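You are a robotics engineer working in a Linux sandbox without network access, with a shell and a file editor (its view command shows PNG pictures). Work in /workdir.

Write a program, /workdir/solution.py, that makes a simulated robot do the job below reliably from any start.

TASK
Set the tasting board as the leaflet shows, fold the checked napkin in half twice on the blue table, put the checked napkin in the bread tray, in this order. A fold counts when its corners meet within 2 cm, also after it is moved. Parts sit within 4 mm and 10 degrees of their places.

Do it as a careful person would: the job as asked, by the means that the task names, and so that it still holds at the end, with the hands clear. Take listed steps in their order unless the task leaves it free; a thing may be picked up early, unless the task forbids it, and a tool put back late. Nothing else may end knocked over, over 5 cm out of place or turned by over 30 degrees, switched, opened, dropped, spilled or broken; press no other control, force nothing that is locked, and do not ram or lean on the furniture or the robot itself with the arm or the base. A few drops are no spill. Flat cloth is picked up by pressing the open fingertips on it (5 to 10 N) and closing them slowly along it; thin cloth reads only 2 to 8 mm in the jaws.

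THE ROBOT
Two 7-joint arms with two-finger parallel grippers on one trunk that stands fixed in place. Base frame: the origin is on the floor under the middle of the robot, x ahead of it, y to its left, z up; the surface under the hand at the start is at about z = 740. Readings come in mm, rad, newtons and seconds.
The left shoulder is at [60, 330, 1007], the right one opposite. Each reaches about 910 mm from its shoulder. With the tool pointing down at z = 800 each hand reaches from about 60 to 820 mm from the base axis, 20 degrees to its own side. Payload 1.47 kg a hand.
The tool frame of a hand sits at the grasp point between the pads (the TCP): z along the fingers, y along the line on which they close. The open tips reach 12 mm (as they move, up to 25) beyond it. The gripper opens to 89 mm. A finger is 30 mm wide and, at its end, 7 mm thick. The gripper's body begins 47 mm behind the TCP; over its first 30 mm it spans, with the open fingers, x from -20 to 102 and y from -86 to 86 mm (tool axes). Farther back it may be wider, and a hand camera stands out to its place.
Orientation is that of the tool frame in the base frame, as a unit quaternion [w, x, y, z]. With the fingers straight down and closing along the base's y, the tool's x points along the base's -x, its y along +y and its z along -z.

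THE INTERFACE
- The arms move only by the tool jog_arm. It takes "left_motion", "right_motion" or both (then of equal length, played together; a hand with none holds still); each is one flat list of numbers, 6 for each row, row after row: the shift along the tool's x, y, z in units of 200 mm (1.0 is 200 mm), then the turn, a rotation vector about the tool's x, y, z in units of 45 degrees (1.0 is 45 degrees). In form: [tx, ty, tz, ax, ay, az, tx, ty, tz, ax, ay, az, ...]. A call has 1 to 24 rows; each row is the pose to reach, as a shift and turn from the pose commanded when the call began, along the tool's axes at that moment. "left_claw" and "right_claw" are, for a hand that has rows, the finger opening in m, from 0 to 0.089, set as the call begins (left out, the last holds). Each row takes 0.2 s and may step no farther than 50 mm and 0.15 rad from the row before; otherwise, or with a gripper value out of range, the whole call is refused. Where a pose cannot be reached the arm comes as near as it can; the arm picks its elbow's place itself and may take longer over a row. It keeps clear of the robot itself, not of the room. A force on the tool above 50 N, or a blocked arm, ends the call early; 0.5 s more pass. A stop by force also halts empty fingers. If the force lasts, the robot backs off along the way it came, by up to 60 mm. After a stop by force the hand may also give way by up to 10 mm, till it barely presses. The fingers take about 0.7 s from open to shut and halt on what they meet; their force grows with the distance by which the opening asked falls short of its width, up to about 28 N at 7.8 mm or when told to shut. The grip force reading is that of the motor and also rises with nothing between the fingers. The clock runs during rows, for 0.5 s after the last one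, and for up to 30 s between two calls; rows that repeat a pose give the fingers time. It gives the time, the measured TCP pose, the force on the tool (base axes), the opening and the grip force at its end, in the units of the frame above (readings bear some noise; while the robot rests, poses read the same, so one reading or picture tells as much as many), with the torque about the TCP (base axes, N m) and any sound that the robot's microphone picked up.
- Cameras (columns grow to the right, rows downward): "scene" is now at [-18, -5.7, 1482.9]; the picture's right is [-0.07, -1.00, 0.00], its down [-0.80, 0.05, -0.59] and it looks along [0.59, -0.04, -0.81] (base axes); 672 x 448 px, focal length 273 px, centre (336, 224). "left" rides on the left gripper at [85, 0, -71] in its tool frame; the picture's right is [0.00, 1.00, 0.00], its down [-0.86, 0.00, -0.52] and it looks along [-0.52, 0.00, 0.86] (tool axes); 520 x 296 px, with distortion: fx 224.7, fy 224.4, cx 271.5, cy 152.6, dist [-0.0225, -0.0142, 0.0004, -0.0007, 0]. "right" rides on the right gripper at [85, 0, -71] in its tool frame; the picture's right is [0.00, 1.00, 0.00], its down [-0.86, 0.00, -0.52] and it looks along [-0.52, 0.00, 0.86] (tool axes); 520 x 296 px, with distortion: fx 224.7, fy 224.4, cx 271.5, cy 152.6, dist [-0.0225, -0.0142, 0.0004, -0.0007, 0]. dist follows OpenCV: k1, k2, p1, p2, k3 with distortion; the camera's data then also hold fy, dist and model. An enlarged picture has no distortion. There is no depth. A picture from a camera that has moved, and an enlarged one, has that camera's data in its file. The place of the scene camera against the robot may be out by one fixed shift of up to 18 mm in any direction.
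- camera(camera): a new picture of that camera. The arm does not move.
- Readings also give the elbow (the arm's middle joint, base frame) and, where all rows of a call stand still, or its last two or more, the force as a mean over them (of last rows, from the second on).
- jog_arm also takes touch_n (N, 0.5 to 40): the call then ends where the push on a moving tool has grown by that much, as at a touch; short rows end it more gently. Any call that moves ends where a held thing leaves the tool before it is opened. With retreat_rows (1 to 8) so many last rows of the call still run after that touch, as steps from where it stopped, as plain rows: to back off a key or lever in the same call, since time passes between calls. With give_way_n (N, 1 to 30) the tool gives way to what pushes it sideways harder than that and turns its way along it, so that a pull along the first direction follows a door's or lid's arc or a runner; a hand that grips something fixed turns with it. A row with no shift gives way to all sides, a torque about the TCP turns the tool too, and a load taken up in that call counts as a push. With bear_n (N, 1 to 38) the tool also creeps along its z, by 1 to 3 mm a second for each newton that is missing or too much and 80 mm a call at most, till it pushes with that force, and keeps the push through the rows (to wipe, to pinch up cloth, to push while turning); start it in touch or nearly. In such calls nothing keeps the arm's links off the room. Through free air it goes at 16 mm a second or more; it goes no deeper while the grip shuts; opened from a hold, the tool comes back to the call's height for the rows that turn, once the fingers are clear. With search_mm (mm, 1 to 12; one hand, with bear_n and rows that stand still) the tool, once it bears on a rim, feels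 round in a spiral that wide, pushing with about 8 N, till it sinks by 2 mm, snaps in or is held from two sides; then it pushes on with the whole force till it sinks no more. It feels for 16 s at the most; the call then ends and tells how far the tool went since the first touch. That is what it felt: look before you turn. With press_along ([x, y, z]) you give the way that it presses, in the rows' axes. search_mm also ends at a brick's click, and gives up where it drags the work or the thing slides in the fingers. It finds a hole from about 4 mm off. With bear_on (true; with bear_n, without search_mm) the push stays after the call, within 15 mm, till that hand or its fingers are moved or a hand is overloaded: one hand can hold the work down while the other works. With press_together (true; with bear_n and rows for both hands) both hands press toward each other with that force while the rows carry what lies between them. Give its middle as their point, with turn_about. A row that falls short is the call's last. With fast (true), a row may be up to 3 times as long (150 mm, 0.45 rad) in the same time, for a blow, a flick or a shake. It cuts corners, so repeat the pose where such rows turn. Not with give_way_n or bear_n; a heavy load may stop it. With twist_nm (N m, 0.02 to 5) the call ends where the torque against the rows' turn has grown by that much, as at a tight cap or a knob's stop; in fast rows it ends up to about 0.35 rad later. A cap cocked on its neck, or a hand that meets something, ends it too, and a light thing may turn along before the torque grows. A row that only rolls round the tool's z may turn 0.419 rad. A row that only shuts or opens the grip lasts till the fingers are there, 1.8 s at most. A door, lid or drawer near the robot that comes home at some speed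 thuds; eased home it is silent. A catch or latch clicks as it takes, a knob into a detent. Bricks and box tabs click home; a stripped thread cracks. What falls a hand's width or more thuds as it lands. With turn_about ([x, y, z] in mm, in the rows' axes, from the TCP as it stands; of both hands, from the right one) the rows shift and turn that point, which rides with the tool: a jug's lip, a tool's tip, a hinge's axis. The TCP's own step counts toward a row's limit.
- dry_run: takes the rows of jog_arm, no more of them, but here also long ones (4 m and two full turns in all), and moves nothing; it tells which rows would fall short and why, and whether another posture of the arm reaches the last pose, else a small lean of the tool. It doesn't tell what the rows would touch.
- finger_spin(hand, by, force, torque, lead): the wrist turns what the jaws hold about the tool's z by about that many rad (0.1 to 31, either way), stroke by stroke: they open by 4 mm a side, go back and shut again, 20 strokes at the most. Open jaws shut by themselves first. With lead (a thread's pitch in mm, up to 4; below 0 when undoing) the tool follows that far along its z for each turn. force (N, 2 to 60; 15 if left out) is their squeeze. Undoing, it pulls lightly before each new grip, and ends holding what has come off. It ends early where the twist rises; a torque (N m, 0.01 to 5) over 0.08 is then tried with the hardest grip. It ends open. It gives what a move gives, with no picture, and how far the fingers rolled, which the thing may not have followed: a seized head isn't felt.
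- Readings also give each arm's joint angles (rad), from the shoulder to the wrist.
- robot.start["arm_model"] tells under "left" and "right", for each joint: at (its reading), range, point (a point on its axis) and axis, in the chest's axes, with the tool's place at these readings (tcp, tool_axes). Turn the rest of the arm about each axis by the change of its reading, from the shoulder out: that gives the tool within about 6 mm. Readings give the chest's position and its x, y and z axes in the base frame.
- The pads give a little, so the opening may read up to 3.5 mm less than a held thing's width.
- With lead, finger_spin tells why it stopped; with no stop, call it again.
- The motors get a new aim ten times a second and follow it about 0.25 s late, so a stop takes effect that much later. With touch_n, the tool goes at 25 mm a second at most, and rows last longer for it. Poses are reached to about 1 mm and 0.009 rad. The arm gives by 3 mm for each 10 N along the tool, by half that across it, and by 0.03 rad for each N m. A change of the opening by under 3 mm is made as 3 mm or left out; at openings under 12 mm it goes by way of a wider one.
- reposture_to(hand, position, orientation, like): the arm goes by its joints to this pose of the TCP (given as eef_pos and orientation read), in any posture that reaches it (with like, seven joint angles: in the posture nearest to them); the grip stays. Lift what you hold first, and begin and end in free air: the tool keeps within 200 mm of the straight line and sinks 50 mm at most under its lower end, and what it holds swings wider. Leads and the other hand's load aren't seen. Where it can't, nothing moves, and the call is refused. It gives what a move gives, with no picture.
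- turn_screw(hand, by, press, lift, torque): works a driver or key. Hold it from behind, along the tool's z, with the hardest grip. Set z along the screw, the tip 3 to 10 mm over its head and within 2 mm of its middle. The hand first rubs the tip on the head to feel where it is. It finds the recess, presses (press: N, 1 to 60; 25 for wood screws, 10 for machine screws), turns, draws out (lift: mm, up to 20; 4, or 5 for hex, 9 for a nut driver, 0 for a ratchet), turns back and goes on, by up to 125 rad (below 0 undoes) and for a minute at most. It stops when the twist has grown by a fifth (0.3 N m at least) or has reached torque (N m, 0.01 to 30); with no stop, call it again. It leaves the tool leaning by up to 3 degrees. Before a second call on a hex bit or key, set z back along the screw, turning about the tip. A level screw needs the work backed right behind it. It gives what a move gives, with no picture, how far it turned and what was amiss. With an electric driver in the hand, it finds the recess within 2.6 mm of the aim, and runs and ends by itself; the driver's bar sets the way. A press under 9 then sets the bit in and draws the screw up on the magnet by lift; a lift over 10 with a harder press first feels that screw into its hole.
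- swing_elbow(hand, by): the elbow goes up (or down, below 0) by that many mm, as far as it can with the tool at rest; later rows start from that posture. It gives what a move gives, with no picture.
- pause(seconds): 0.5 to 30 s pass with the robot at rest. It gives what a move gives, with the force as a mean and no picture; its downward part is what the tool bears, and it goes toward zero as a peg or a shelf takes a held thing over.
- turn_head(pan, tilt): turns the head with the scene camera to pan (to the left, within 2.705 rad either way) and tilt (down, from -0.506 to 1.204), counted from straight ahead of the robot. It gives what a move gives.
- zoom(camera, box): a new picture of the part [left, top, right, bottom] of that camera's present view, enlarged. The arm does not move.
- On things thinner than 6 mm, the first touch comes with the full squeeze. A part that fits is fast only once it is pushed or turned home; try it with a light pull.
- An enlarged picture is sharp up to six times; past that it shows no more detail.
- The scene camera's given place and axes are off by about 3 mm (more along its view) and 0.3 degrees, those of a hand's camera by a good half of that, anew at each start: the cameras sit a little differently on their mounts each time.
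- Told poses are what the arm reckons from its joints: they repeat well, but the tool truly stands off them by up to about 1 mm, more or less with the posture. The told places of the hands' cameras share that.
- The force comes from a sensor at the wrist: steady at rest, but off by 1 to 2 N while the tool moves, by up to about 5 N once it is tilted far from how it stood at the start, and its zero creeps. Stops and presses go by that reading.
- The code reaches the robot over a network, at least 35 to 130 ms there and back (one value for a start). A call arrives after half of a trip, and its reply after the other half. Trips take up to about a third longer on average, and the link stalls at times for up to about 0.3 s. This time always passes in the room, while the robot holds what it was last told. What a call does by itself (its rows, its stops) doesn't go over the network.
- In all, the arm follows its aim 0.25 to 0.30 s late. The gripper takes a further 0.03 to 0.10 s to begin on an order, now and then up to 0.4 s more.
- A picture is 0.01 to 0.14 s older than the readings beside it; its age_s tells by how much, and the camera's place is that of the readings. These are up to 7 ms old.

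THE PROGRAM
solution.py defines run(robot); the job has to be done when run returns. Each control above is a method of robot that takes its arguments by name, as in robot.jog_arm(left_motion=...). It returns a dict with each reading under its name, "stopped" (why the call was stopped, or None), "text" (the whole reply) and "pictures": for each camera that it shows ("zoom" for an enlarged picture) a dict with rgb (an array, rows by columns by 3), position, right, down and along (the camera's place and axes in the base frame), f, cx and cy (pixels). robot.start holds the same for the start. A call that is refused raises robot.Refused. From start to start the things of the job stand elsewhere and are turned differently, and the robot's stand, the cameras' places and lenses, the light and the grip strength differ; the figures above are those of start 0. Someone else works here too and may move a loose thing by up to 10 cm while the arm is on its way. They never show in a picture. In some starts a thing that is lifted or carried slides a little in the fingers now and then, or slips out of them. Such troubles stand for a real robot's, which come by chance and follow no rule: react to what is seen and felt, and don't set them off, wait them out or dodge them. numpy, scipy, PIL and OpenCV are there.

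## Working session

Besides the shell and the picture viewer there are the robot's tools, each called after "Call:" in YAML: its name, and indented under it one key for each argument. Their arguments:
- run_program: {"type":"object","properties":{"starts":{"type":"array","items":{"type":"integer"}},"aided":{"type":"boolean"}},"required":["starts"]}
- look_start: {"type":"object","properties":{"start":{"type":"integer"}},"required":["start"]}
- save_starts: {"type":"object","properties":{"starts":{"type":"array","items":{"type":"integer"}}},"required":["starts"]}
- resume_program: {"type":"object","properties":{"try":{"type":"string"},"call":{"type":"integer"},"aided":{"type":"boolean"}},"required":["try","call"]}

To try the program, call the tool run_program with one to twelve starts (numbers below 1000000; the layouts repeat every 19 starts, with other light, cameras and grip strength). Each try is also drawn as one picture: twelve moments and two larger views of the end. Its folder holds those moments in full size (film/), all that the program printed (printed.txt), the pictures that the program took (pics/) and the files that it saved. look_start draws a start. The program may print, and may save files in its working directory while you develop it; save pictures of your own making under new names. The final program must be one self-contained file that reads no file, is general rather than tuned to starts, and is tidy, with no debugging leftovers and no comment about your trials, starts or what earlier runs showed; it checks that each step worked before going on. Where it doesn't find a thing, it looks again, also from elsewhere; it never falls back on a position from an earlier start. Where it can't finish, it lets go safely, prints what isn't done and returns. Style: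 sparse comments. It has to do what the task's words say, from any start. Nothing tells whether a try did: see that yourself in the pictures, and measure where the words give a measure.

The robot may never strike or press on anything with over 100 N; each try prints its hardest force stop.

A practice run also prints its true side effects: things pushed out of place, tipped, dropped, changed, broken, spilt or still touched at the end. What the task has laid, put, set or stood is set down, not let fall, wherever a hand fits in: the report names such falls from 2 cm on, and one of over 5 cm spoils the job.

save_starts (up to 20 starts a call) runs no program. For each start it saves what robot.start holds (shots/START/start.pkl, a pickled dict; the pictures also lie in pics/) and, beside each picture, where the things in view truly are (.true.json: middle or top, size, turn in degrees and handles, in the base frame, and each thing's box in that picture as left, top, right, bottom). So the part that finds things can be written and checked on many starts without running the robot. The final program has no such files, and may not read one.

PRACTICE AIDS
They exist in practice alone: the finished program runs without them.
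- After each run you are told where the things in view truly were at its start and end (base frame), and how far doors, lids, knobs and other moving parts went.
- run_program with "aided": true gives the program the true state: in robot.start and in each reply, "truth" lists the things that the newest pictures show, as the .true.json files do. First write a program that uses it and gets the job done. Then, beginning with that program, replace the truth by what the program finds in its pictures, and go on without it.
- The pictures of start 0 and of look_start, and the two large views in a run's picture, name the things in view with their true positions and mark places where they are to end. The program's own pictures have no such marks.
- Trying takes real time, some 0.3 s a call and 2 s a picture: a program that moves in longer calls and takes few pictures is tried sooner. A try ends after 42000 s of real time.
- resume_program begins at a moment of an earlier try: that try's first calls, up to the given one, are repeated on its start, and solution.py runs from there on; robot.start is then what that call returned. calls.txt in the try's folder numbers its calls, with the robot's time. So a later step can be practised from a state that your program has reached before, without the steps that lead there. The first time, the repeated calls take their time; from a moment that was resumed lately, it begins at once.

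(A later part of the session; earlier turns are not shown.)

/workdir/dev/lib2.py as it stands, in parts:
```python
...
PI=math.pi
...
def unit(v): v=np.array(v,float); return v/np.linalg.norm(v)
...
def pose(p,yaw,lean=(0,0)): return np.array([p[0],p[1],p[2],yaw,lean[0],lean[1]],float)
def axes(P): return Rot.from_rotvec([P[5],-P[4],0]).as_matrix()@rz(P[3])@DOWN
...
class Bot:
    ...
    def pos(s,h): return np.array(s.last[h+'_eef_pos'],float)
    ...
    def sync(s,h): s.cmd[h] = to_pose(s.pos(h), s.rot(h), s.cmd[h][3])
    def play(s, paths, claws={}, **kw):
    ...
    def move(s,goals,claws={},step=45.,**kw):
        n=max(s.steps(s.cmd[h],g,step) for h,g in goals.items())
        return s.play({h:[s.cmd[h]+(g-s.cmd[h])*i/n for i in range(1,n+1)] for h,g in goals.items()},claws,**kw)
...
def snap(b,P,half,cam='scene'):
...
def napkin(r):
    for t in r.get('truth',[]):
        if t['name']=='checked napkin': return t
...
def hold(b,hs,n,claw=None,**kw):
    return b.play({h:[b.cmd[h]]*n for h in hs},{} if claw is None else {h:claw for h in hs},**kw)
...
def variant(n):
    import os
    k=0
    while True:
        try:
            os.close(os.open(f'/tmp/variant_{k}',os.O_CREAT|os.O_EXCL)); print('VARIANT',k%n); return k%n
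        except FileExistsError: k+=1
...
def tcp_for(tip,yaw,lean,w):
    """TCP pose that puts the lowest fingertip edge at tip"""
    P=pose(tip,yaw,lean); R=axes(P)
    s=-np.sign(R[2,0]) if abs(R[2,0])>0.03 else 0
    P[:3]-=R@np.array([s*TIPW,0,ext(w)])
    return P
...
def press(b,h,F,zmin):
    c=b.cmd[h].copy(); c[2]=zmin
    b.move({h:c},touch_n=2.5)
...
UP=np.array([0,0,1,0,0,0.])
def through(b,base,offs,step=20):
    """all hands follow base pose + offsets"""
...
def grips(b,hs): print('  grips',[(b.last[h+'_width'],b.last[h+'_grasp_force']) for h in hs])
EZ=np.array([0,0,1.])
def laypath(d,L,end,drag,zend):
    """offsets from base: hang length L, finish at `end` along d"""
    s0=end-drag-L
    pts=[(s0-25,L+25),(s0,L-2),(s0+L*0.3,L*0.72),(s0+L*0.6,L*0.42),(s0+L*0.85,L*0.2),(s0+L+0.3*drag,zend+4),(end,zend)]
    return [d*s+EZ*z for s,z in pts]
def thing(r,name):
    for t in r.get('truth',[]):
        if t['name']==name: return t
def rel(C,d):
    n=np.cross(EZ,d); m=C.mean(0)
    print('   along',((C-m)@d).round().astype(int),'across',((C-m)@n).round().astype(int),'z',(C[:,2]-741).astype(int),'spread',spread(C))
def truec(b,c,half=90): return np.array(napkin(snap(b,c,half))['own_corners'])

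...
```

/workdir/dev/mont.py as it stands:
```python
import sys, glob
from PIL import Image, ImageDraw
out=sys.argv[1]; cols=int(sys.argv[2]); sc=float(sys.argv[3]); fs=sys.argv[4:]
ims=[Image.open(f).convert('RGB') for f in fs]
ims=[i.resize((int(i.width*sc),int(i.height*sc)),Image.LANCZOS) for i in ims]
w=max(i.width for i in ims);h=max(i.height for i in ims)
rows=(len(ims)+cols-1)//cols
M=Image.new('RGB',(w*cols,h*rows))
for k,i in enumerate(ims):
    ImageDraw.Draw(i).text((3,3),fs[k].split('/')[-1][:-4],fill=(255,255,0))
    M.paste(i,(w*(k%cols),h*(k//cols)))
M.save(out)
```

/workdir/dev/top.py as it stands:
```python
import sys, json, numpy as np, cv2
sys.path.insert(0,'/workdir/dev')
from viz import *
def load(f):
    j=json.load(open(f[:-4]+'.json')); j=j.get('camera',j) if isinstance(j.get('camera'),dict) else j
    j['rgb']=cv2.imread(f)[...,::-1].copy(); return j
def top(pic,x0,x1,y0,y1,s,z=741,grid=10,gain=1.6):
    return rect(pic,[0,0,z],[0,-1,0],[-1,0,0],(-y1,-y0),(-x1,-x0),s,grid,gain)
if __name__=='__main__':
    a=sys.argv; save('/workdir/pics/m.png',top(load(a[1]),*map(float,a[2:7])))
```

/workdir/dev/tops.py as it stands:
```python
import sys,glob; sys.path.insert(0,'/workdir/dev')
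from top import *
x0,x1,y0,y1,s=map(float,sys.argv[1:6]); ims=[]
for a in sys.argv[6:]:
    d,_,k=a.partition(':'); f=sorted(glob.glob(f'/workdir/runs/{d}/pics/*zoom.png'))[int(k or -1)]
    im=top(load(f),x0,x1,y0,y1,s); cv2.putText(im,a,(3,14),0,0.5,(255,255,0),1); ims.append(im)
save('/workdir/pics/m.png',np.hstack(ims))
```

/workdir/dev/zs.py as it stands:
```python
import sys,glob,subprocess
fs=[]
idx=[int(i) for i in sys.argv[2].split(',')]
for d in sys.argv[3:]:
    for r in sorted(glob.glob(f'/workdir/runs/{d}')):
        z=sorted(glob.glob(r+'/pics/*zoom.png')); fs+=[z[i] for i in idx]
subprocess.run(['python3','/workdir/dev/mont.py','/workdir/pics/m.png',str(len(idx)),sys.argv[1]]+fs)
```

Call:
run_program:
  starts: [0,19,38,57]
  aided: true

```text
start 0: the program ran to its end; ended at 74 s after 40 calls; force stops 0; side effects: none; picture: runs/045_start0/film.png
truly, at the start (base frame, mm): beer tasting board middle [652.0, -414.0, 751.0], turned -76.0 degrees; tasting glass middle [509.0, -237.0, 784.0], turned 14.0 degrees; wheat beer card middle [370.0, -408.0, 770.0], turned -90.0 degrees; tasting glass middle [485.0, -345.0, 784.0], turned -122.0 degrees; pale beer card middle [370.0, -275.0, 770.0], turned -90.0 degrees; tasting glass middle [328.0, -417.0, 784.0], turned -3.0 degrees; amber beer card middle [370.0, -474.0, 770.0], turned -90.0 degrees; tasting glass middle [508.0, -478.0, 784.0], turned 24.0 degrees; hoppy beer card middle [370.0, -342.0, 770.0], turned -90.0 degrees; checked napkin middle [516.0, 5.0, 740.0], its own corners [[325.0, 186.0, 741.0], [338.0, -176.0, 741.0], [698.0, -170.0, 741.0], [685.0, 193.0, 741.0]], 100% lying open; blue table top [645.0, -30.0, 740.0], turned -90.0 degrees; bread tray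 top [602.0, 366.0, 745.0], turned -98.0 degrees; leaflet middle [867.0, -378.0, 873.0], turned -86.0 degrees
truly, at the end (base frame, mm): beer tasting board middle [652.0, -414.0, 751.0], turned -76.0 degrees; tasting glass middle [509.0, -237.0, 784.0], turned 14.0 degrees; wheat beer card middle [370.0, -408.0, 770.0], turned -90.0 degrees; tasting glass middle [485.0, -345.0, 784.0], turned -122.0 degrees; pale beer card middle [370.0, -275.0, 770.0], turned -90.0 degrees; tasting glass middle [328.0, -417.0, 784.0], turned -3.0 degrees; amber beer card middle [370.0, -474.0, 770.0], turned -90.0 degrees; tasting glass middle [508.0, -478.0, 784.0], turned 24.0 degrees; hoppy beer card middle [370.0, -342.0, 770.0], turned -90.0 degrees; checked napkin middle [524.0, 74.0, 745.0], its own corners [[456.0, -12.0, 741.0], [441.0, -31.0, 741.0], [470.0, -53.0, 741.0], [467.0, -10.0, 741.0]], 29% lying open; blue table top [645.0, -30.0, 740.0], turned -90.0 degrees; bread tray top [602.0, 366.0, 745.0], turned -98.0 degrees; bread tray middle [602.0, 366.0, 755.0], turned -98.0 degrees
VARIANT 2
pinch [(2.0, 10.3), (2.0, 27.9)] [[8, 6], [8, 7]]
   top-lower [-6.  8.  1.] [-11.   8.   0.] lower [429. 183. 741.] [ 445. -180.  741.]
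pinch [(4.0, 3.3), (2.5, 4.5)] [[10, 11, 11, 10, 11, 8], [12, 13, 11, 10, 9, 8]]
   along [ 2  2 -4  0] across [ -2  18  -7 -10] z [37 40  9 42] spread 40
  grips [(2.8, 28.0), (2.5, 4.4)]
   along [ 15  -4 -27  16] across [  2  18 -11  -9] z [0 0 0 0] spread 43

start 19: the program ran to its end; ended at 73 s after 39 calls; force stops 0; side effects: none; picture: runs/045_start19/film.png
truly, at the start (base frame, mm): beer tasting board middle [652.0, -414.0, 751.0], turned -76.0 degrees; tasting glass middle [509.0, -237.0, 784.0], turned 14.0 degrees; wheat beer card middle [370.0, -408.0, 770.0], turned -90.0 degrees; tasting glass middle [485.0, -345.0, 784.0], turned -122.0 degrees; pale beer card middle [370.0, -275.0, 770.0], turned -90.0 degrees; tasting glass middle [328.0, -417.0, 784.0], turned -3.0 degrees; amber beer card middle [370.0, -474.0, 770.0], turned -90.0 degrees; tasting glass middle [508.0, -478.0, 784.0], turned 24.0 degrees; hoppy beer card middle [370.0, -342.0, 770.0], turned -90.0 degrees; checked napkin middle [516.0, 5.0, 740.0], its own corners [[325.0, 186.0, 741.0], [338.0, -176.0, 741.0], [698.0, -170.0, 741.0], [685.0, 193.0, 741.0]], 100% lying open; blue table top [645.0, -30.0, 740.0], turned -90.0 degrees; bread tray top [602.0, 366.0, 745.0], turned -98.0 degrees; leaflet middle [867.0, -378.0, 873.0], turned -86.0 degrees
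truly, at the end (base frame, mm): beer tasting board middle [652.0, -414.0, 751.0], turned -76.0 degrees; tasting glass middle [509.0, -237.0, 784.0], turned 14.0 degrees; wheat beer card middle [370.0, -408.0, 770.0], turned -90.0 degrees; tasting glass middle [485.0, -345.0, 784.0], turned -122.0 degrees; pale beer card middle [370.0, -275.0, 770.0], turned -90.0 degrees; tasting glass middle [328.0, -417.0, 784.0], turned -3.0 degrees; amber beer card middle [370.0, -474.0, 770.0], turned -90.0 degrees; tasting glass middle [508.0, -478.0, 784.0], turned 24.0 degrees; hoppy beer card middle [370.0, -342.0, 770.0], turned -90.0 degrees; checked napkin middle [579.0, -117.0, 781.0], its own corners [[556.0, -84.0, 743.0], [582.0, -147.0, 742.0], [632.0, -80.0, 741.0], [617.0, -87.0, 741.0]], 15% lying open; blue table top [645.0, -30.0, 740.0], turned -90.0 degrees; bread tray top [602.0, 366.0, 745.0], turned -98.0 degrees; bread tray middle [602.0, 366.0, 755.0], turned -98.0 degrees
VARIANT 3
pinch [(1.9, 27.4), (1.9, 26.9)] [[8, 8], [10, 5]]
   top-lower [-7.  6.  1.] [-8.  8.  0.] lower [432. 182. 741.] [ 445. -181.  741.]
pinch [(2.7, 26.8), (1.9, 6.9)] [[10, 11, 12, 11, 10, 8], [12, 12, 11, 11, 9, 8]]
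   along [  7 -10  -3   5] across [ 9 -5 -4  0] z [36 36 41 40] spread 21
  grips [(2.7, 26.3), (1.9, 6.5)]
SHORT left [587. 122. 776.] [ 593.9 -114.7  956. ] [0.639, 1.098, 0.283, 0.393, -0.253, 1.663, 0.778]
SHORT right [418. 120. 776.] [ 425.7 -119.4  956.8] [-0.923, 1.11, 1.925, 2.135, -0.998, 1.6, -1.878]
SHORT left [ 594. -115. 1056.] [ 593.  -113.4  960.2] [0.641, 1.101, 0.283, 0.372, -0.253, 1.681, 0.777]
SHORT right [ 426. -119. 1057.] [ 425.4 -119.9  990.8] [-0.922, 1.079, 1.984, 2.075, -0.946, 1.655, -1.894]
   along [ 17 -47  18  12] across [ 40  16 -36 -21] z [2 1 0 0] spread 84

start 38: the program ran to its end; ended at 75 s after 38 calls; force stops 0; side effects: none; picture: runs/045_start38/film.png
truly, at the start (base frame, mm): beer tasting board middle [652.0, -415.0, 751.0], turned -76.0 degrees; tasting glass middle [509.0, -237.0, 784.0], turned 14.0 degrees; wheat beer card middle [370.0, -408.0, 770.0], turned -90.0 degrees; tasting glass middle [485.0, -345.0, 784.0], turned -122.0 degrees; pale beer card middle [370.0, -276.0, 770.0], turned -90.0 degrees; tasting glass middle [328.0, -417.0, 784.0], turned -3.0 degrees; amber beer card middle [370.0, -474.0, 770.0], turned -90.0 degrees; tasting glass middle [508.0, -478.0, 784.0], turned 24.0 degrees; hoppy beer card middle [370.0, -342.0, 770.0], turned -90.0 degrees; checked napkin middle [516.0, 5.0, 740.0], its own corners [[325.0, 186.0, 741.0], [338.0, -176.0, 741.0], [698.0, -171.0, 741.0], [685.0, 193.0, 741.0]], 100% lying open; blue table top [645.0, -30.0, 740.0], turned -90.0 degrees; bread tray top [602.0, 366.0, 745.0], turned -98.0 degrees
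truly, at the end (base frame, mm): beer tasting board middle [652.0, -415.0, 751.0], turned -76.0 degrees; tasting glass middle [509.0, -237.0, 784.0], turned 14.0 degrees; wheat beer card middle [370.0, -408.0, 770.0], turned -90.0 degrees; tasting glass middle [485.0, -345.0, 784.0], turned -122.0 degrees; pale beer card middle [370.0, -276.0, 770.0], turned -90.0 degrees; tasting glass middle [328.0, -417.0, 784.0], turned -3.0 degrees; amber beer card middle [370.0, -474.0, 770.0], turned -90.0 degrees; tasting glass middle [508.0, -478.0, 784.0], turned 24.0 degrees; hoppy beer card middle [370.0, -342.0, 770.0], turned -90.0 degrees; checked napkin middle [589.0, 29.0, 758.0], its own corners [[521.0, 22.0, 741.0], [614.0, -49.0, 745.0], [667.0, -80.0, 741.0], [596.0, 42.0, 741.0]], 20% lying open; blue table top [645.0, -30.0, 740.0], turned -90.0 degrees; bread tray top [602.0, 366.0, 745.0], turned -98.0 degrees; bread tray middle [602.0, 366.0, 755.0], turned -98.0 degrees
VARIANT 1
pinch [(2.0, 27.9), (2.4, 2.8)] [[9, 6], [9, 6]]
   top-lower [-7.  8.  1.] [-9.  7.  0.] lower [430. 181. 741.] [ 445. -182.  741.]
pinch [(7.2, 12.1), (0.0, 22.6)] [[7, 9, 8, 8], [9, 8, 8, 8]]
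   along [ 57 -37 -74  54] across [ 11   1 -24  12] z [0 2 0 0] spread 136
  grips [(2.0, 28.1), (0.0, 22.4)]
   along [ 41 -33 -66  58] across [ 77 -13 -65   1] z [0 4 0 0] spread 178

start 57: the program ran to its end; ended at 72 s after 38 calls; force stops 0; side effects: none; picture: runs/045_start57/film.png
truly, at the start (base frame, mm): beer tasting board middle [652.0, -414.0, 751.0], turned -76.0 degrees; tasting glass middle [509.0, -237.0, 784.0], turned 14.0 degrees; wheat beer card middle [370.0, -408.0, 770.0], turned -90.0 degrees; tasting glass middle [485.0, -345.0, 784.0], turned -122.0 degrees; pale beer card middle [370.0, -275.0, 770.0], turned -90.0 degrees; tasting glass middle [328.0, -417.0, 784.0], turned -3.0 degrees; amber beer card middle [370.0, -474.0, 770.0], turned -90.0 degrees; tasting glass middle [508.0, -478.0, 784.0], turned 24.0 degrees; hoppy beer card middle [370.0, -342.0, 770.0], turned -90.0 degrees; checked napkin middle [516.0, 5.0, 740.0], its own corners [[325.0, 186.0, 741.0], [338.0, -176.0, 741.0], [698.0, -170.0, 741.0], [685.0, 193.0, 741.0]], 100% lying open; blue table top [645.0, -30.0, 740.0], turned -90.0 degrees; bread tray top [602.0, 366.0, 745.0], turned -98.0 degrees
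truly, at the end (base frame, mm): beer tasting board middle [652.0, -414.0, 751.0], turned -76.0 degrees; tasting glass middle [509.0, -237.0, 784.0], turned 14.0 degrees; wheat beer card middle [370.0, -408.0, 770.0], turned -90.0 degrees; tasting glass middle [485.0, -345.0, 784.0], turned -122.0 degrees; pale beer card middle [370.0, -275.0, 770.0], turned -90.0 degrees; tasting glass middle [328.0, -417.0, 784.0], turned -3.0 degrees; amber beer card middle [370.0, -474.0, 770.0], turned -90.0 degrees; tasting glass middle [508.0, -478.0, 784.0], turned 24.0 degrees; hoppy beer card middle [370.0, -342.0, 770.0], turned -90.0 degrees; checked napkin middle [573.0, 52.0, 753.0], its own corners [[566.0, -15.0, 741.0], [477.0, -47.0, 741.0], [581.0, -67.0, 741.0], [574.0, 8.0, 741.0]], 26% lying open; blue table top [645.0, -30.0, 740.0], turned -90.0 degrees; bread tray top [602.0, 366.0, 745.0], turned -98.0 degrees; bread tray middle [602.0, 366.0, 755.0], turned -98.0 degrees
VARIANT 0
pinch [(2.0, 25.5), (2.0, 25.6)] [[8, 6], [10, 7]]
   top-lower [-7.  7.  1.] [-7.  8.  1.] lower [430. 183. 741.] [ 443. -180.  741.]
pinch [(7.5, 14.1), (1.2, 0.8)] [[8, 8, 9, 8], [8, 9, 7, 8]]
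   along [ 41 -31 -61  51] across [-21  47   0 -25] z [1 0 0 0] spread 115
  grips [(2.0, 26.1), (0.9, 0.0)]
   along [ 15 -14 -38  37] across [-17  73 -30 -26] z [0 0 0 0] spread 112
```

```bash
cd /workdir && python3 dev/zs.py 0.7 0,1,2 '045_start0' '045_start19' '045_start38'
```

```text
(no output)
```

View /workdir/pics/m.png

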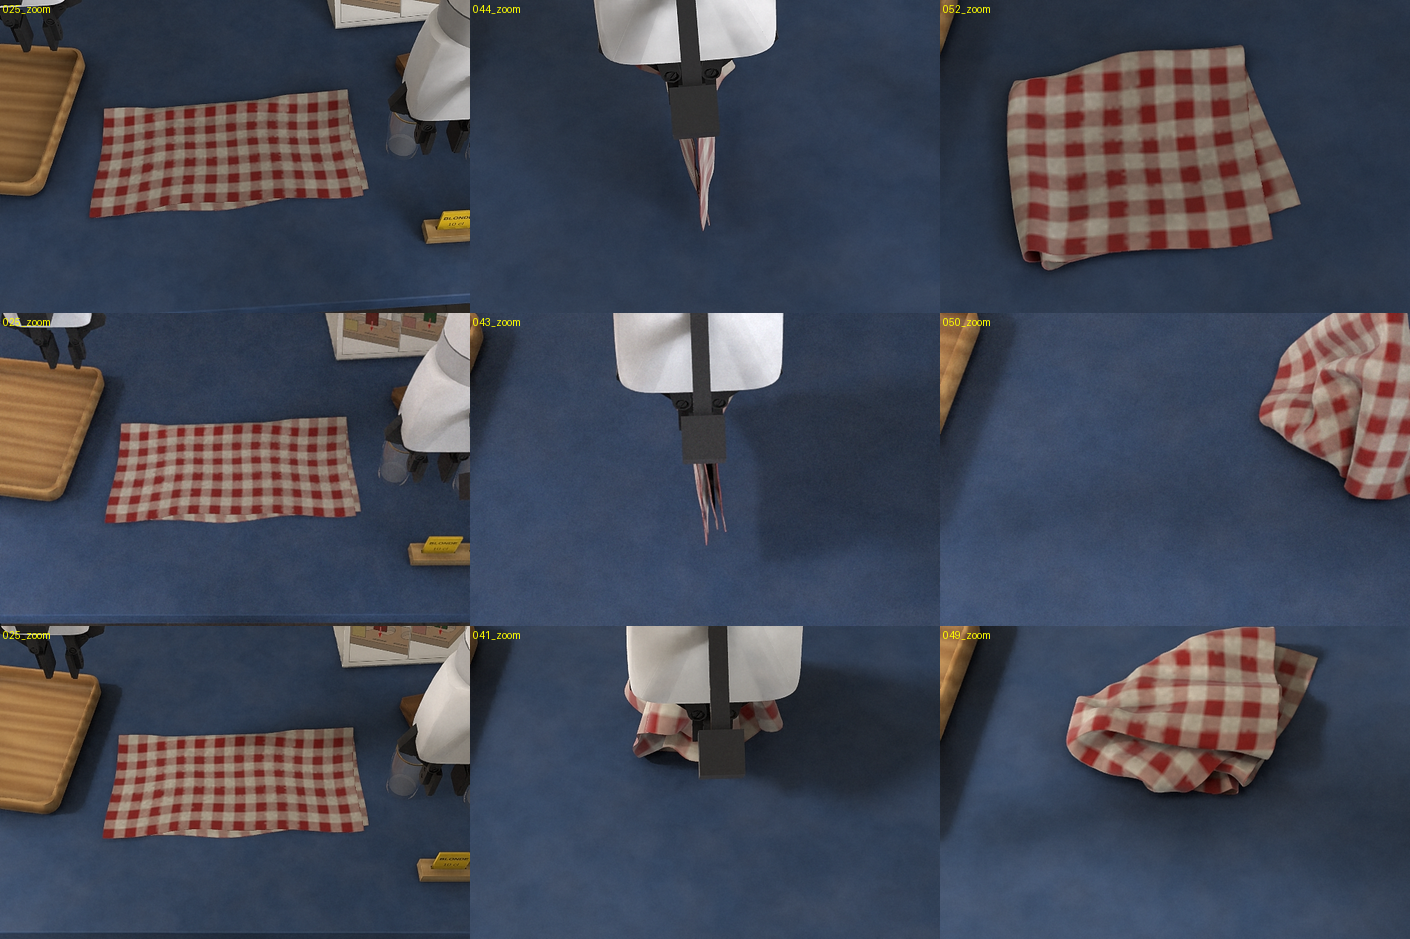

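```bash
cd /workdir && cat runs/045_start19/calls.txt | sed -n 14,22p
python3 - <<'E'
s=open('/workdir/dev/lib2.py').read()
s+='''
def pinch2(b,spec,F,st):
    G={h:tcp_for(np.array([s['p'][0],s['p'][1],s.get('z',741.)]),s['yaw'],s['lean'],s['w']) for h,s in spec.items()}
    b.move({h:g+UP*70 for h,g in G.items()},{h:spec[h]['w'] for h in G})
    b.move({h:g+UP*12 for h,g in G.items()})
    for h in G: press(b,h,F,G[h][2]-12)
    def line(h):
        g=G[h].copy(); z=axes(g)[:,2]; g[:3]+=z*(b.pos(h)[2]-g[2])/z[2]; return g
    b.play({h:[line(h)]*4 for h in G},bear_n=F)
    print(' dz',[round(b.pos(h)[2]-G[h][2],1) for h in G])
    n=max(int(math.ceil((s['w']-14)/st)) for s in spec.values()); log=[]
    for k in range(1,n+2):
        b.play({h:[line(h)] for h in G},{h:s['w']+(14-s['w'])*k/n if k<=n else 0 for h,s in spec.items()},bear_n=F)
        log.append([round(b.last[h+'_wrist_force'][2]) for h in G])
    hold(b,list(G),1)
    print('pinch',[(b.last[h+'_width'],b.last[h+'_grasp_force']) for h in G],np.array(log).T.tolist())
    base={h:line(h) for h in G}
    b.move({h:base[h]+UP*12 for h in G})
    for h in G: b.sync(h)
    return base
'''
open('/workdir/dev/lib2.py','w').write(s)
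E
cat > dev/e7.py <<'E'
def run(robot):
    try: main(robot)
    except robot.Refused as e: print('REFUSED',e)
def fold2(b,C,w=66,d=4.5,lam=0.35,ry=-7,rx=160,wr=66,sep=0,ty=0,F=8,st=12,drag=50):
    ez=EZ; ey=unit((C[0]+C[3]-C[1]-C[2])*[1,1,0]); ex=np.cross(ey,ez); a=math.atan2(ex[1],ex[0])
    m=C.mean(0); E=(C[3]+C[2])/2-ex*7.4
    T=dict(p=E+ex*d+ey*ty,yaw=2*PI+a,lean=ex[:2]*lam,w=w)
    K=dict(p=m+ex*((E-m)@ex+rx)+ey*ry,yaw=PI+a,lean=(0,0),w=wr)
    base=pinch2(b,{'left':K,'right':T},F,st); hs=list(base)
    C1=truec(b,m,90); print('   gather',((C1-C)@ey).round(),((C1-C)@ex).round())
    base['left']=base['left']+np.r_[ex*sep,0,0,0]
    through(b,base,[ez*180]); rel(truec(b,m+ez*120,60),ey); grips(b,base)
    through(b,base,laypath(ey,152,180,drag,10))
    hold(b,hs,3,claw=24)
    b.move({h:b.cmd[h]+UP*100 for h in hs})
    b.move({'left':pose([450,400,950],PI),'right':pose([380,-220,950],2*PI)})
    C3=truec(b,m+ey*100+ex*90,55); rel(C3,ey); return C3
def main(robot):
    b=Bot(robot); v=variant(4); b.cmd['right'][3]=2*PI+(b.cmd['right'][3]+PI)%(2*PI)-PI
    C=truec(b,[520,0,741])
    fold2(b,C,**[dict(),dict(w=38),dict(lam=0.5,d=5),dict(d=12)][v])
E
cat dev/lib2.py dev/e7.py > solution.py; rm -f /tmp/variant_*
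```

```text
14 31.9 s jog_arm
15 33.2 s jog_arm
16 38.7 s jog_arm
17 41.4 s jog_arm
18 41.5 s camera
19 41.6 s zoom
20 44.3 s jog_arm
21 46.2 s jog_arm
22 47.9 s jog_arm
```

Call:
resume_program:
  try: "045_start19"
  call: 17
  aided: true

```text
start 19: the program ran to its end; ended at 74 s after 23 calls; force stops 0; side effects: none; picture: runs/046_start19/film.png
truly, at the start (base frame, mm): beer tasting board middle [652.0, -414.0, 751.0], turned -76.0 degrees; tasting glass middle [509.0, -237.0, 784.0], turned 14.0 degrees; wheat beer card middle [370.0, -408.0, 770.0], turned -90.0 degrees; tasting glass middle [485.0, -345.0, 784.0], turned -122.0 degrees; pale beer card middle [370.0, -275.0, 770.0], turned -90.0 degrees; tasting glass middle [328.0, -417.0, 784.0], turned -3.0 degrees; amber beer card middle [370.0, -474.0, 770.0], turned -90.0 degrees; tasting glass middle [508.0, -478.0, 784.0], turned 24.0 degrees; hoppy beer card middle [370.0, -342.0, 770.0], turned -90.0 degrees; checked napkin middle [516.0, 5.0, 740.0], its own corners [[325.0, 186.0, 741.0], [338.0, -176.0, 741.0], [698.0, -170.0, 741.0], [685.0, 193.0, 741.0]], 100% lying open; blue table top [645.0, -30.0, 740.0], turned -90.0 degrees; bread tray top [602.0, 366.0, 745.0], turned -98.0 degrees; leaflet middle [867.0, -378.0, 873.0], turned -86.0 degrees
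truly, at the end (base frame, mm): beer tasting board middle [652.0, -414.0, 751.0], turned -76.0 degrees; tasting glass middle [509.0, -237.0, 784.0], turned 14.0 degrees; wheat beer card middle [370.0, -408.0, 770.0], turned -90.0 degrees; tasting glass middle [485.0, -345.0, 784.0], turned -122.0 degrees; pale beer card middle [370.0, -275.0, 770.0], turned -90.0 degrees; tasting glass middle [328.0, -417.0, 784.0], turned -3.0 degrees; amber beer card middle [370.0, -474.0, 770.0], turned -90.0 degrees; tasting glass middle [508.0, -478.0, 784.0], turned 24.0 degrees; hoppy beer card middle [370.0, -342.0, 770.0], turned -90.0 degrees; checked napkin middle [518.0, 121.0, 744.0], its own corners [[428.0, 39.0, 741.0], [435.0, 29.0, 742.0], [450.0, 14.0, 741.0], [433.0, 44.0, 742.0]], 28% lying open; blue table top [645.0, -30.0, 740.0], turned -90.0 degrees; bread tray top [602.0, 366.0, 745.0], turned -98.0 degrees; bread tray middle [602.0, 366.0, 755.0], turned -98.0 degrees
VARIANT 0
 dz [np.float64(-0.1), np.float64(-0.5)]
pinch [(3.5, 5.4), (11.1, 26.4)] [[9, 11, 12, 10, 10, 9], [10, 12, 12, 11, 12, 10]]
   gather [-26.  22.  26. -32.] [ 2.  8.  6. -0.]
   along [ 27 -23 -23  20] across [  5   3 -12   4] z [23 32 14 35] spread 53
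  grips [(3.2, 4.0), (10.8, 24.0)]
   along [  8  -2 -18  13] across [  8   2 -13   3] z [0 1 0 1] spread 34
```

```bash
cd /workdir && python3 dev/zs.py 0.75 1,2,3 '046_start19'
```

```text
(no output)
```

View /workdir/pics/m.png

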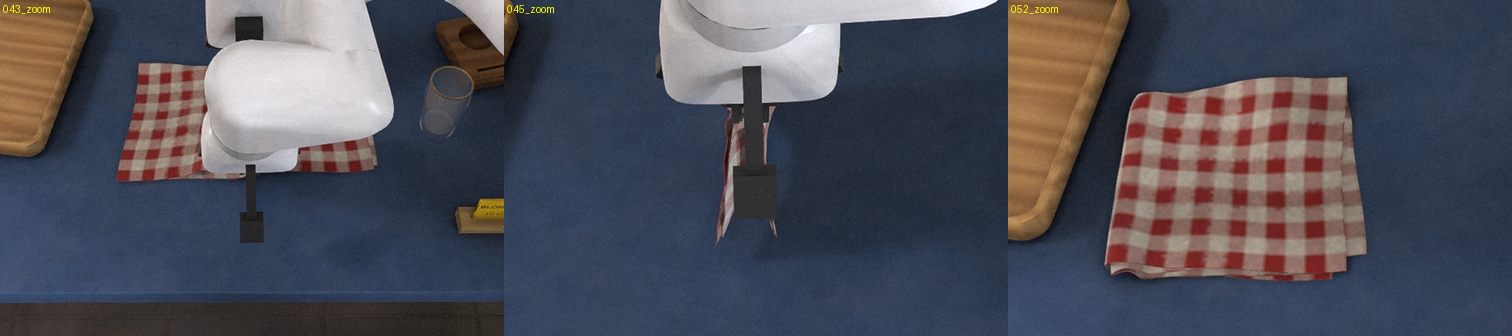

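```bash
cd /workdir
python3 - <<'E'
s=open('/workdir/dev/lib2.py').read()
s=s.replace("def pinch2(b,spec,F,st):","def pinch2(b,spec,F,st,watch=None):")
s=s.replace("""    print(' dz',[round(b.pos(h)[2]-G[h][2],1) for h in G])
""","""    print(' dz',[round(float(b.pos(h)[2]-G[h][2]),1) for h in G],'tq',[b.last[h+'_ft_torque'] for h in G])
    if watch: watch(0)
""")
s=s.replace("""        log.append([round(b.last[h+'_wrist_force'][2]) for h in G])
    hold(b,list(G),1)
    print('pinch',[(b.last[h+'_width'],b.last[h+'_grasp_force']) for h in G],np.array(log).T.tolist())
    base={h:line(h)""","""        log.append([round(b.last[h+'_wrist_force'][2]) for h in G])
        if watch: watch(k)
    hold(b,list(G),1)
    print('pinch',[(b.last[h+'_width'],b.last[h+'_grasp_force']) for h in G],np.array(log).T.tolist())
    base={h:line(h)""")
open('/workdir/dev/lib2.py','w').write(s)
E
cat > dev/e7.py <<'E'
def run(robot):
    try: main(robot)
    except robot.Refused as e: print('REFUSED',e)
def fold2(b,C,w=66,d=4.5,lam=0.35,ry=-7,rx=160,wr=66,sep=0,ty=0,F=8,st=12,drag=50,see=False):
    ez=EZ; ey=unit((C[0]+C[3]-C[1]-C[2])*[1,1,0]); ex=np.cross(ey,ez); a=math.atan2(ex[1],ex[0])
    m=C.mean(0); E=(C[3]+C[2])/2-ex*7.4; print('E',E.round(1),a)
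    T=dict(p=E+ex*d+ey*ty,yaw=2*PI+a,lean=ex[:2]*lam,w=w)
    K=dict(p=m+ex*((E-m)@ex+rx)+ey*ry,yaw=PI+a,lean=(0,0),w=wr)
    def watch(k):
        if see and k in (0,2,4,6): snap(b,E+ex*8+ez*6,110,'right')
    if see:
        b.move({'right':tcp_for(T['p'],T['yaw'],(0,0),w)+UP*60},{'right':89}); snap(b,E,130,'right')
    base=pinch2(b,{'left':K,'right':T},F,st,watch); hs=list(base)
    C1=truec(b,m,90); print('   gather',((C1-C)@ey).round(),((C1-C)@ex).round())
    base['left']=base['left']+np.r_[ex*sep,0,0,0]
    through(b,base,[ez*180]); rel(truec(b,m+ez*120,60),ey); grips(b,base)
    if see: b.r.camera(camera='right')
    through(b,base,laypath(ey,152,180,drag,10))
    hold(b,hs,3,claw=24)
    b.move({h:b.cmd[h]+UP*100 for h in hs})
    b.move({'left':pose([450,400,950],PI),'right':pose([380,-220,950],2*PI)})
    C3=truec(b,m+ey*100+ex*90,55); rel(C3,ey); return C3
def main(robot):
    b=Bot(robot); v=variant(4); b.cmd['right'][3]=2*PI+(b.cmd['right'][3]+PI)%(2*PI)-PI
    C=truec(b,[520,0,741])
    fold2(b,C,**[dict(lam=-0.1,d=5.5,see=True),dict(w=38),dict(lam=0.5,d=5),dict(d=12)][v])
E
cat dev/lib2.py dev/e7.py > solution.py; rm -f /tmp/variant_*
```

```text
(no output)
```

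Call:
resume_program:
  try: "045_start19"
  call: 17
  aided: true

```text
start 19: the program ran to its end; ended at 78 s after 35 calls; force stops 0; side effects: none; picture: runs/047_start19/film.png
truly, at the start (base frame, mm): beer tasting board middle [652.0, -414.0, 751.0], turned -76.0 degrees; tasting glass middle [509.0, -237.0, 784.0], turned 14.0 degrees; wheat beer card middle [370.0, -408.0, 770.0], turned -90.0 degrees; tasting glass middle [485.0, -345.0, 784.0], turned -122.0 degrees; pale beer card middle [370.0, -275.0, 770.0], turned -90.0 degrees; tasting glass middle [328.0, -417.0, 784.0], turned -3.0 degrees; amber beer card middle [370.0, -474.0, 770.0], turned -90.0 degrees; tasting glass middle [508.0, -478.0, 784.0], turned 24.0 degrees; hoppy beer card middle [370.0, -342.0, 770.0], turned -90.0 degrees; checked napkin middle [516.0, 5.0, 740.0], its own corners [[325.0, 186.0, 741.0], [338.0, -176.0, 741.0], [698.0, -170.0, 741.0], [685.0, 193.0, 741.0]], 100% lying open; blue table top [645.0, -30.0, 740.0], turned -90.0 degrees; bread tray top [602.0, 366.0, 745.0], turned -98.0 degrees; leaflet middle [867.0, -378.0, 873.0], turned -86.0 degrees
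truly, at the end (base frame, mm): beer tasting board middle [652.0, -414.0, 751.0], turned -76.0 degrees; tasting glass middle [509.0, -237.0, 784.0], turned 14.0 degrees; wheat beer card middle [370.0, -408.0, 770.0], turned -90.0 degrees; tasting glass middle [485.0, -345.0, 784.0], turned -122.0 degrees; pale beer card middle [370.0, -275.0, 770.0], turned -90.0 degrees; tasting glass middle [328.0, -417.0, 784.0], turned -3.0 degrees; amber beer card middle [370.0, -474.0, 770.0], turned -90.0 degrees; tasting glass middle [508.0, -478.0, 784.0], turned 24.0 degrees; hoppy beer card middle [370.0, -342.0, 770.0], turned -90.0 degrees; checked napkin middle [515.0, 120.0, 744.0], its own corners [[417.0, 41.0, 741.0], [433.0, 28.0, 743.0], [436.0, 32.0, 742.0], [433.0, 35.0, 742.0]], 26% lying open; blue table top [645.0, -30.0, 740.0], turned -90.0 degrees; bread tray top [602.0, 366.0, 745.0], turned -98.0 degrees; bread tray middle [602.0, 366.0, 755.0], turned -98.0 degrees
VARIANT 0
E [4.311e+02 2.000e-01 7.410e+02] 0.03451667247561503
 dz [-0.1, -0.4] tq [[0.12, 0.08, 0.0], [-0.23, -0.08, -0.02]]
pinch [(4.9, 4.4), (1.9, 27.5)] [[9, 12, 11, 10, 11, 10], [11, 11, 10, 10, 10, 8]]
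   gather [-31.  27.  31. -34.] [-2.  3.  1. -2.]
   along [ 6 -4 -3  1] across [12 -2 -8 -2] z [30 33 30 29] spread 22
  grips [(2.7, 27.5), (1.9, 27.1)]
   along [ 7 -6 -2  1] across [13 -3 -6 -3] z [0 2 1 1] spread 21
```

```bash
cd /workdir && ls runs/047_start19/pics | grep png | tr '\n' ' '; python3 dev/mont.py pics/m.png 3 1 $(ls runs/047_start19/pics/*zoom.png | sed -n 2,6p) $(ls runs/047_start19/pics/*right.png | tail -1)
```

```text
026_scene.png 027_zoom.png 029_right.png 030_zoom.png 037_right.png 038_zoom.png 042_right.png 043_zoom.png 046_right.png 047_zoom.png 051_right.png 052_zoom.png 055_zoom.png 058_zoom.png 059_right.png 066_zoom.png 
```

View /workdir/pics/m.png

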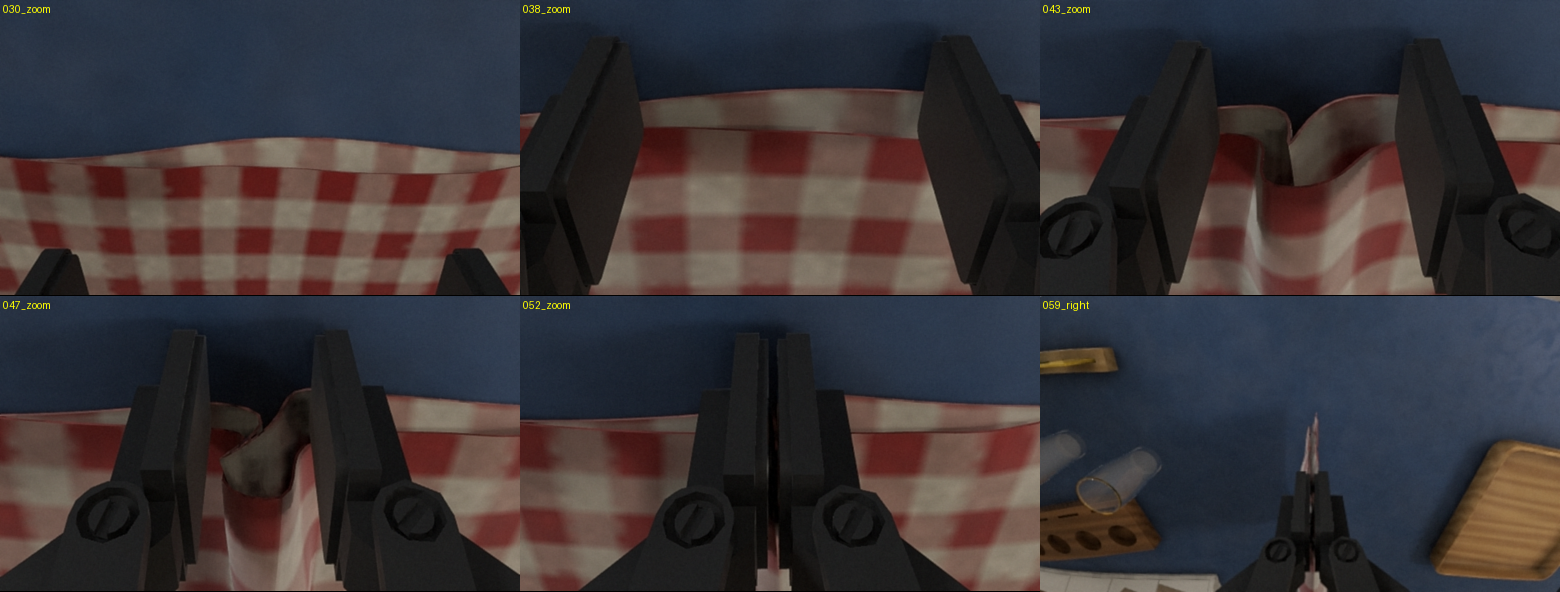

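```bash
cd /workdir && tail -4 runs/047_start19/calls.txt
python3 - <<'E'
s=open('/workdir/dev/lib2.py').read()
s=s.replace("""    def line(h):
        g=G[h].copy(); z=axes(g)[:,2];""","""    def line(h,w=None):
        g=G[h].copy(); s=spec[h]
        if w is not None: g[:2]+=np.array(s.get('shift',(0,0)))[:2]*(s['w']-max(w,s.get('wend',4)))/2
        z=axes(g)[:,2];""")
s=s.replace("""        b.play({h:[line(h)] for h in G},{h:s['w']+(14-s['w'])*k/n if k<=n else 0 for h,s in spec.items()},bear_n=F)""",
"""        W={h:s['w']+(14-s['w'])*k/n if k<=n else 0 for h,s in spec.items()}
        b.play({h:[line(h,W[h])] for h in G},W,bear_n=F)""")
s=s.replace("base={h:line(h) for h in G}","base={h:line(h,0) for h in G}")
open('/workdir/dev/lib2.py','w').write(s)
E
cat > dev/e8.py <<'E'
def run(robot):
    try: main(robot)
    except robot.Refused as e: print('REFUSED',e)
def carry(b,C,S,d,tray,w=66,ov=18,still=1,H=48,F=8):
    ez=EZ; n=np.cross(d,ez); a=math.atan2(n[1],n[0])
    base=pinch2(b,{'left':dict(p=S+d*(15-ov),yaw=1.5*PI+a,lean=(0,0),w=w,shift=-n*still,wend=8,z=743.)},F,12)['left']
    rel(truec(b,S-d*90,60),d)
    ty=math.radians((tray['yaw']+45)%90-45); td=np.array([-math.sin(ty),math.cos(ty),0]); T=np.array(tray['top'])
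    def P(s,z):
        g=base.copy(); g[:2]=(T+td*s)[:2]; g[2]+=z; g[3]=1.5*PI+ty; return g
    path=[base+UP*H*0.6+np.r_[d*8,0,0,0],P(-115,H),P(20,H),P(70,30),P(92,14)]
    through(b,{'left':np.zeros(6)},path); grips(b,['left'])
    rel(truec(b,T,60),td)
    hold(b,['left'],3,claw=30)
    b.move({'left':b.cmd['left']+UP*100})
    b.move({'left':pose([350,450,950],1.5*PI)})
    C=truec(b,T,55); rel(C,td); print('in tray',((C.mean(0)-T)@td).round(),((C.mean(0)-T)@np.cross(td,ez)).round())
def main(robot):
    b=Bot(robot); v=variant(4); b.cmd['right'][3]=2*PI+(b.cmd['right'][3]+PI)%(2*PI)-PI
    r=snap(b,[520,180,741],90); C=np.array(napkin(r)['own_corners']); tray=thing(r,'bread tray')
    a=0.0345; d=np.array([-math.sin(a),math.cos(a),0])
    b.move({'left':pose([500,250,880],1.5*PI)}); b.r.camera(camera='left')
    carry(b,C,np.array([510,203.,741]),d,tray,**[dict(),dict(w=40),dict(still=0),dict()][v])
E
cat dev/lib2.py dev/e8.py > solution.py; rm -f /tmp/variant_*; python3 dev/tops.py 400 630 0 240 2.5 047_start19:-1
```

```text
49 73.8 s jog_arm
50 75.1 s jog_arm
51 77.9 s jog_arm
52 78.0 s zoom
```

View /workdir/pics/m.png

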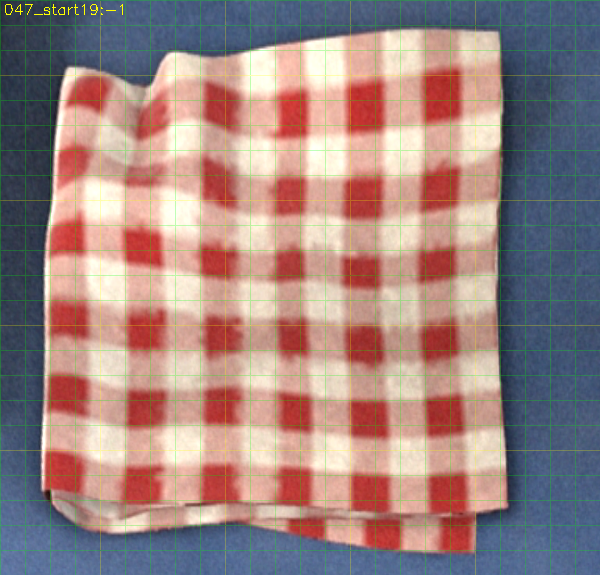

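```bash
cd /workdir && sed -i 's/np.array(\[510,203.,741\])/np.array([522,211.,741])/' dev/e8.py && cat dev/lib2.py dev/e8.py > solution.py; rm -f /tmp/variant_*
```

```text
(no output)
```

Call:
resume_program:
  try: "047_start19"
  call: 51
  aided: true

```text
start 19: the program ran to its end; ended at 107 s after 23 calls; force stops 0; side effects: none; picture: runs/048_start19/film.png
truly, at the start (base frame, mm): beer tasting board middle [652.0, -414.0, 751.0], turned -76.0 degrees; tasting glass middle [509.0, -237.0, 784.0], turned 14.0 degrees; wheat beer card middle [370.0, -408.0, 770.0], turned -90.0 degrees; tasting glass middle [485.0, -345.0, 784.0], turned -122.0 degrees; pale beer card middle [370.0, -275.0, 770.0], turned -90.0 degrees; tasting glass middle [328.0, -417.0, 784.0], turned -3.0 degrees; amber beer card middle [370.0, -474.0, 770.0], turned -90.0 degrees; tasting glass middle [508.0, -478.0, 784.0], turned 24.0 degrees; hoppy beer card middle [370.0, -342.0, 770.0], turned -90.0 degrees; checked napkin middle [516.0, 5.0, 740.0], its own corners [[325.0, 186.0, 741.0], [338.0, -176.0, 741.0], [698.0, -170.0, 741.0], [685.0, 193.0, 741.0]], 100% lying open; blue table top [645.0, -30.0, 740.0], turned -90.0 degrees; bread tray top [602.0, 366.0, 745.0], turned -98.0 degrees; leaflet middle [867.0, -378.0, 873.0], turned -86.0 degrees
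truly, at the end (base frame, mm): beer tasting board middle [652.0, -414.0, 751.0], turned -76.0 degrees; tasting glass middle [509.0, -237.0, 784.0], turned 14.0 degrees; wheat beer card middle [370.0, -408.0, 770.0], turned -90.0 degrees; tasting glass middle [485.0, -345.0, 784.0], turned -122.0 degrees; pale beer card middle [370.0, -275.0, 770.0], turned -90.0 degrees; tasting glass middle [328.0, -417.0, 784.0], turned -3.0 degrees; amber beer card middle [370.0, -474.0, 770.0], turned -90.0 degrees; tasting glass middle [508.0, -478.0, 784.0], turned 24.0 degrees; hoppy beer card middle [370.0, -342.0, 770.0], turned -90.0 degrees; checked napkin middle [604.0, 375.0, 754.0], its own corners [[510.0, 288.0, 746.0], [528.0, 309.0, 749.0], [534.0, 286.0, 748.0], [532.0, 285.0, 747.0]], 22% lying open; blue table top [645.0, -30.0, 740.0], turned -90.0 degrees; bread tray top [602.0, 366.0, 745.0], turned -98.0 degrees; bread tray middle [602.0, 366.0, 755.0], turned -98.0 degrees
VARIANT 0
 dz [-1.0] tq [[-0.1, 0.11, -0.04]]
pinch [(7.3, 5.6)] [[10, 12, 11, 10, 9, 9]]
   along [ 0 10 -6 -4] across [14 -3 -7 -3] z [0 3 2 1] spread 22
  grips [(2.4, 26.6)]
   along [-7 18 -5 -6] across [16 -1 -9 -7] z [5 8 7 6] spread 30
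   along [-6 17 -5 -6] across [15  0 -9 -7] z [5 8 7 6] spread 28
in tray -84.0 -65.0
```

```bash
cd /workdir && python3 dev/zs.py 0.75 1,2,3 '048_start19'
```

```text
(no output)
```

View /workdir/pics/m.png

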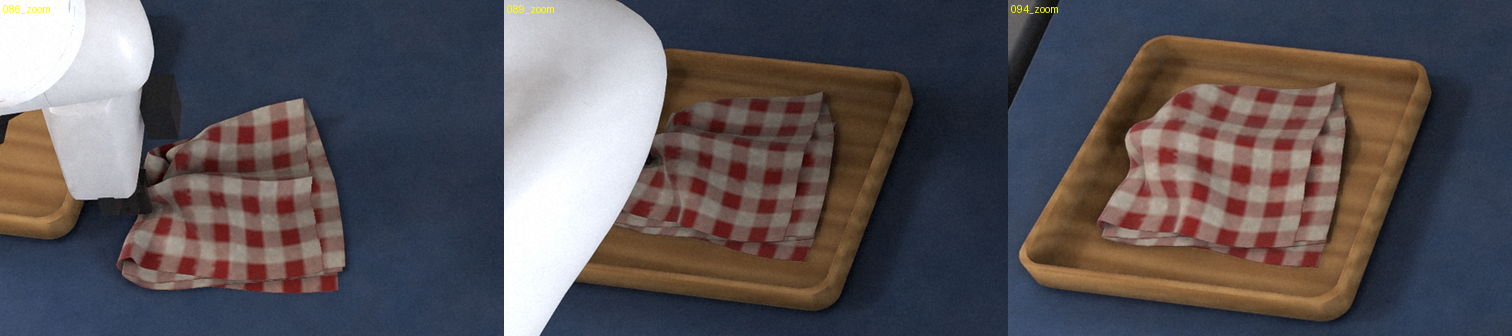

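```bash
cd /workdir
cat > dev/e8.py <<'E'
def run(robot):
    try: main(robot)
    except robot.Refused as e: print('REFUSED',e)
def carry(b,C,S,d,tray,mode='along',w=66,ov=18,still=1,H=45,F=7,st=12):
    ez=EZ; n=np.cross(d,ez); a=math.atan2(n[1],n[0])
    if mode=='along': sp=dict(p=S+d*(15-ov),yaw=1.5*PI+a,lean=(0,0),w=w,shift=-n*still,wend=8,z=743.)
    else: sp=dict(p=S+d*(w/2-ov),yaw=PI+a,lean=(0,0),w=w,shift=-d*still,wend=6,z=742.)
    base=pinch2(b,{'left':sp},F,st)['left']
    rel(truec(b,S-d*90,60),d); b.r.camera(camera='left')
    ty=math.radians((tray['yaw']+45)%90-45); td=np.array([-math.sin(ty),math.cos(ty),0]); T=np.array(tray['top'])
    def P(s,z):
        g=base.copy(); g[:2]=(T+td*s)[:2]; g[2]+=z; g[3]+=ty-a; return g
    path=[base+UP*H*0.6+np.r_[d*8,0,0,0],P(-115,H),P(20,H),P(65,30),P(85,14)]
    through(b,{'left':np.zeros(6)},path); grips(b,['left'])
    hold(b,['left'],3,claw=26)
    b.move({'left':b.cmd['left']+UP*100})
    b.move({'left':pose([350,450,950],PI)})
    C=truec(b,T,55); rel(C,td); print('in tray',((C.mean(0)-T)@td).round(),((C.mean(0)-T)@np.cross(td,ez)).round())
def main(robot):
    b=Bot(robot); v=variant(4); b.cmd['right'][3]=2*PI+(b.cmd['right'][3]+PI)%(2*PI)-PI
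    r=snap(b,[520,180,741],90); C=np.array(napkin(r)['own_corners']); tray=thing(r,'bread tray')
    a=0.0345; d=np.array([-math.sin(a),math.cos(a),0])
    b.move({'left':pose([500,250,880],PI)})
    carry(b,C,np.array([522,211.,741]),d,tray,**[dict(mode='x',w=30,ov=22),dict(mode='x',w=44,ov=36),dict(w=38,ov=14),dict()][v])
E
cat dev/lib2.py dev/e8.py > solution.py; rm -f /tmp/variant_*
```

```text
(no output)
```

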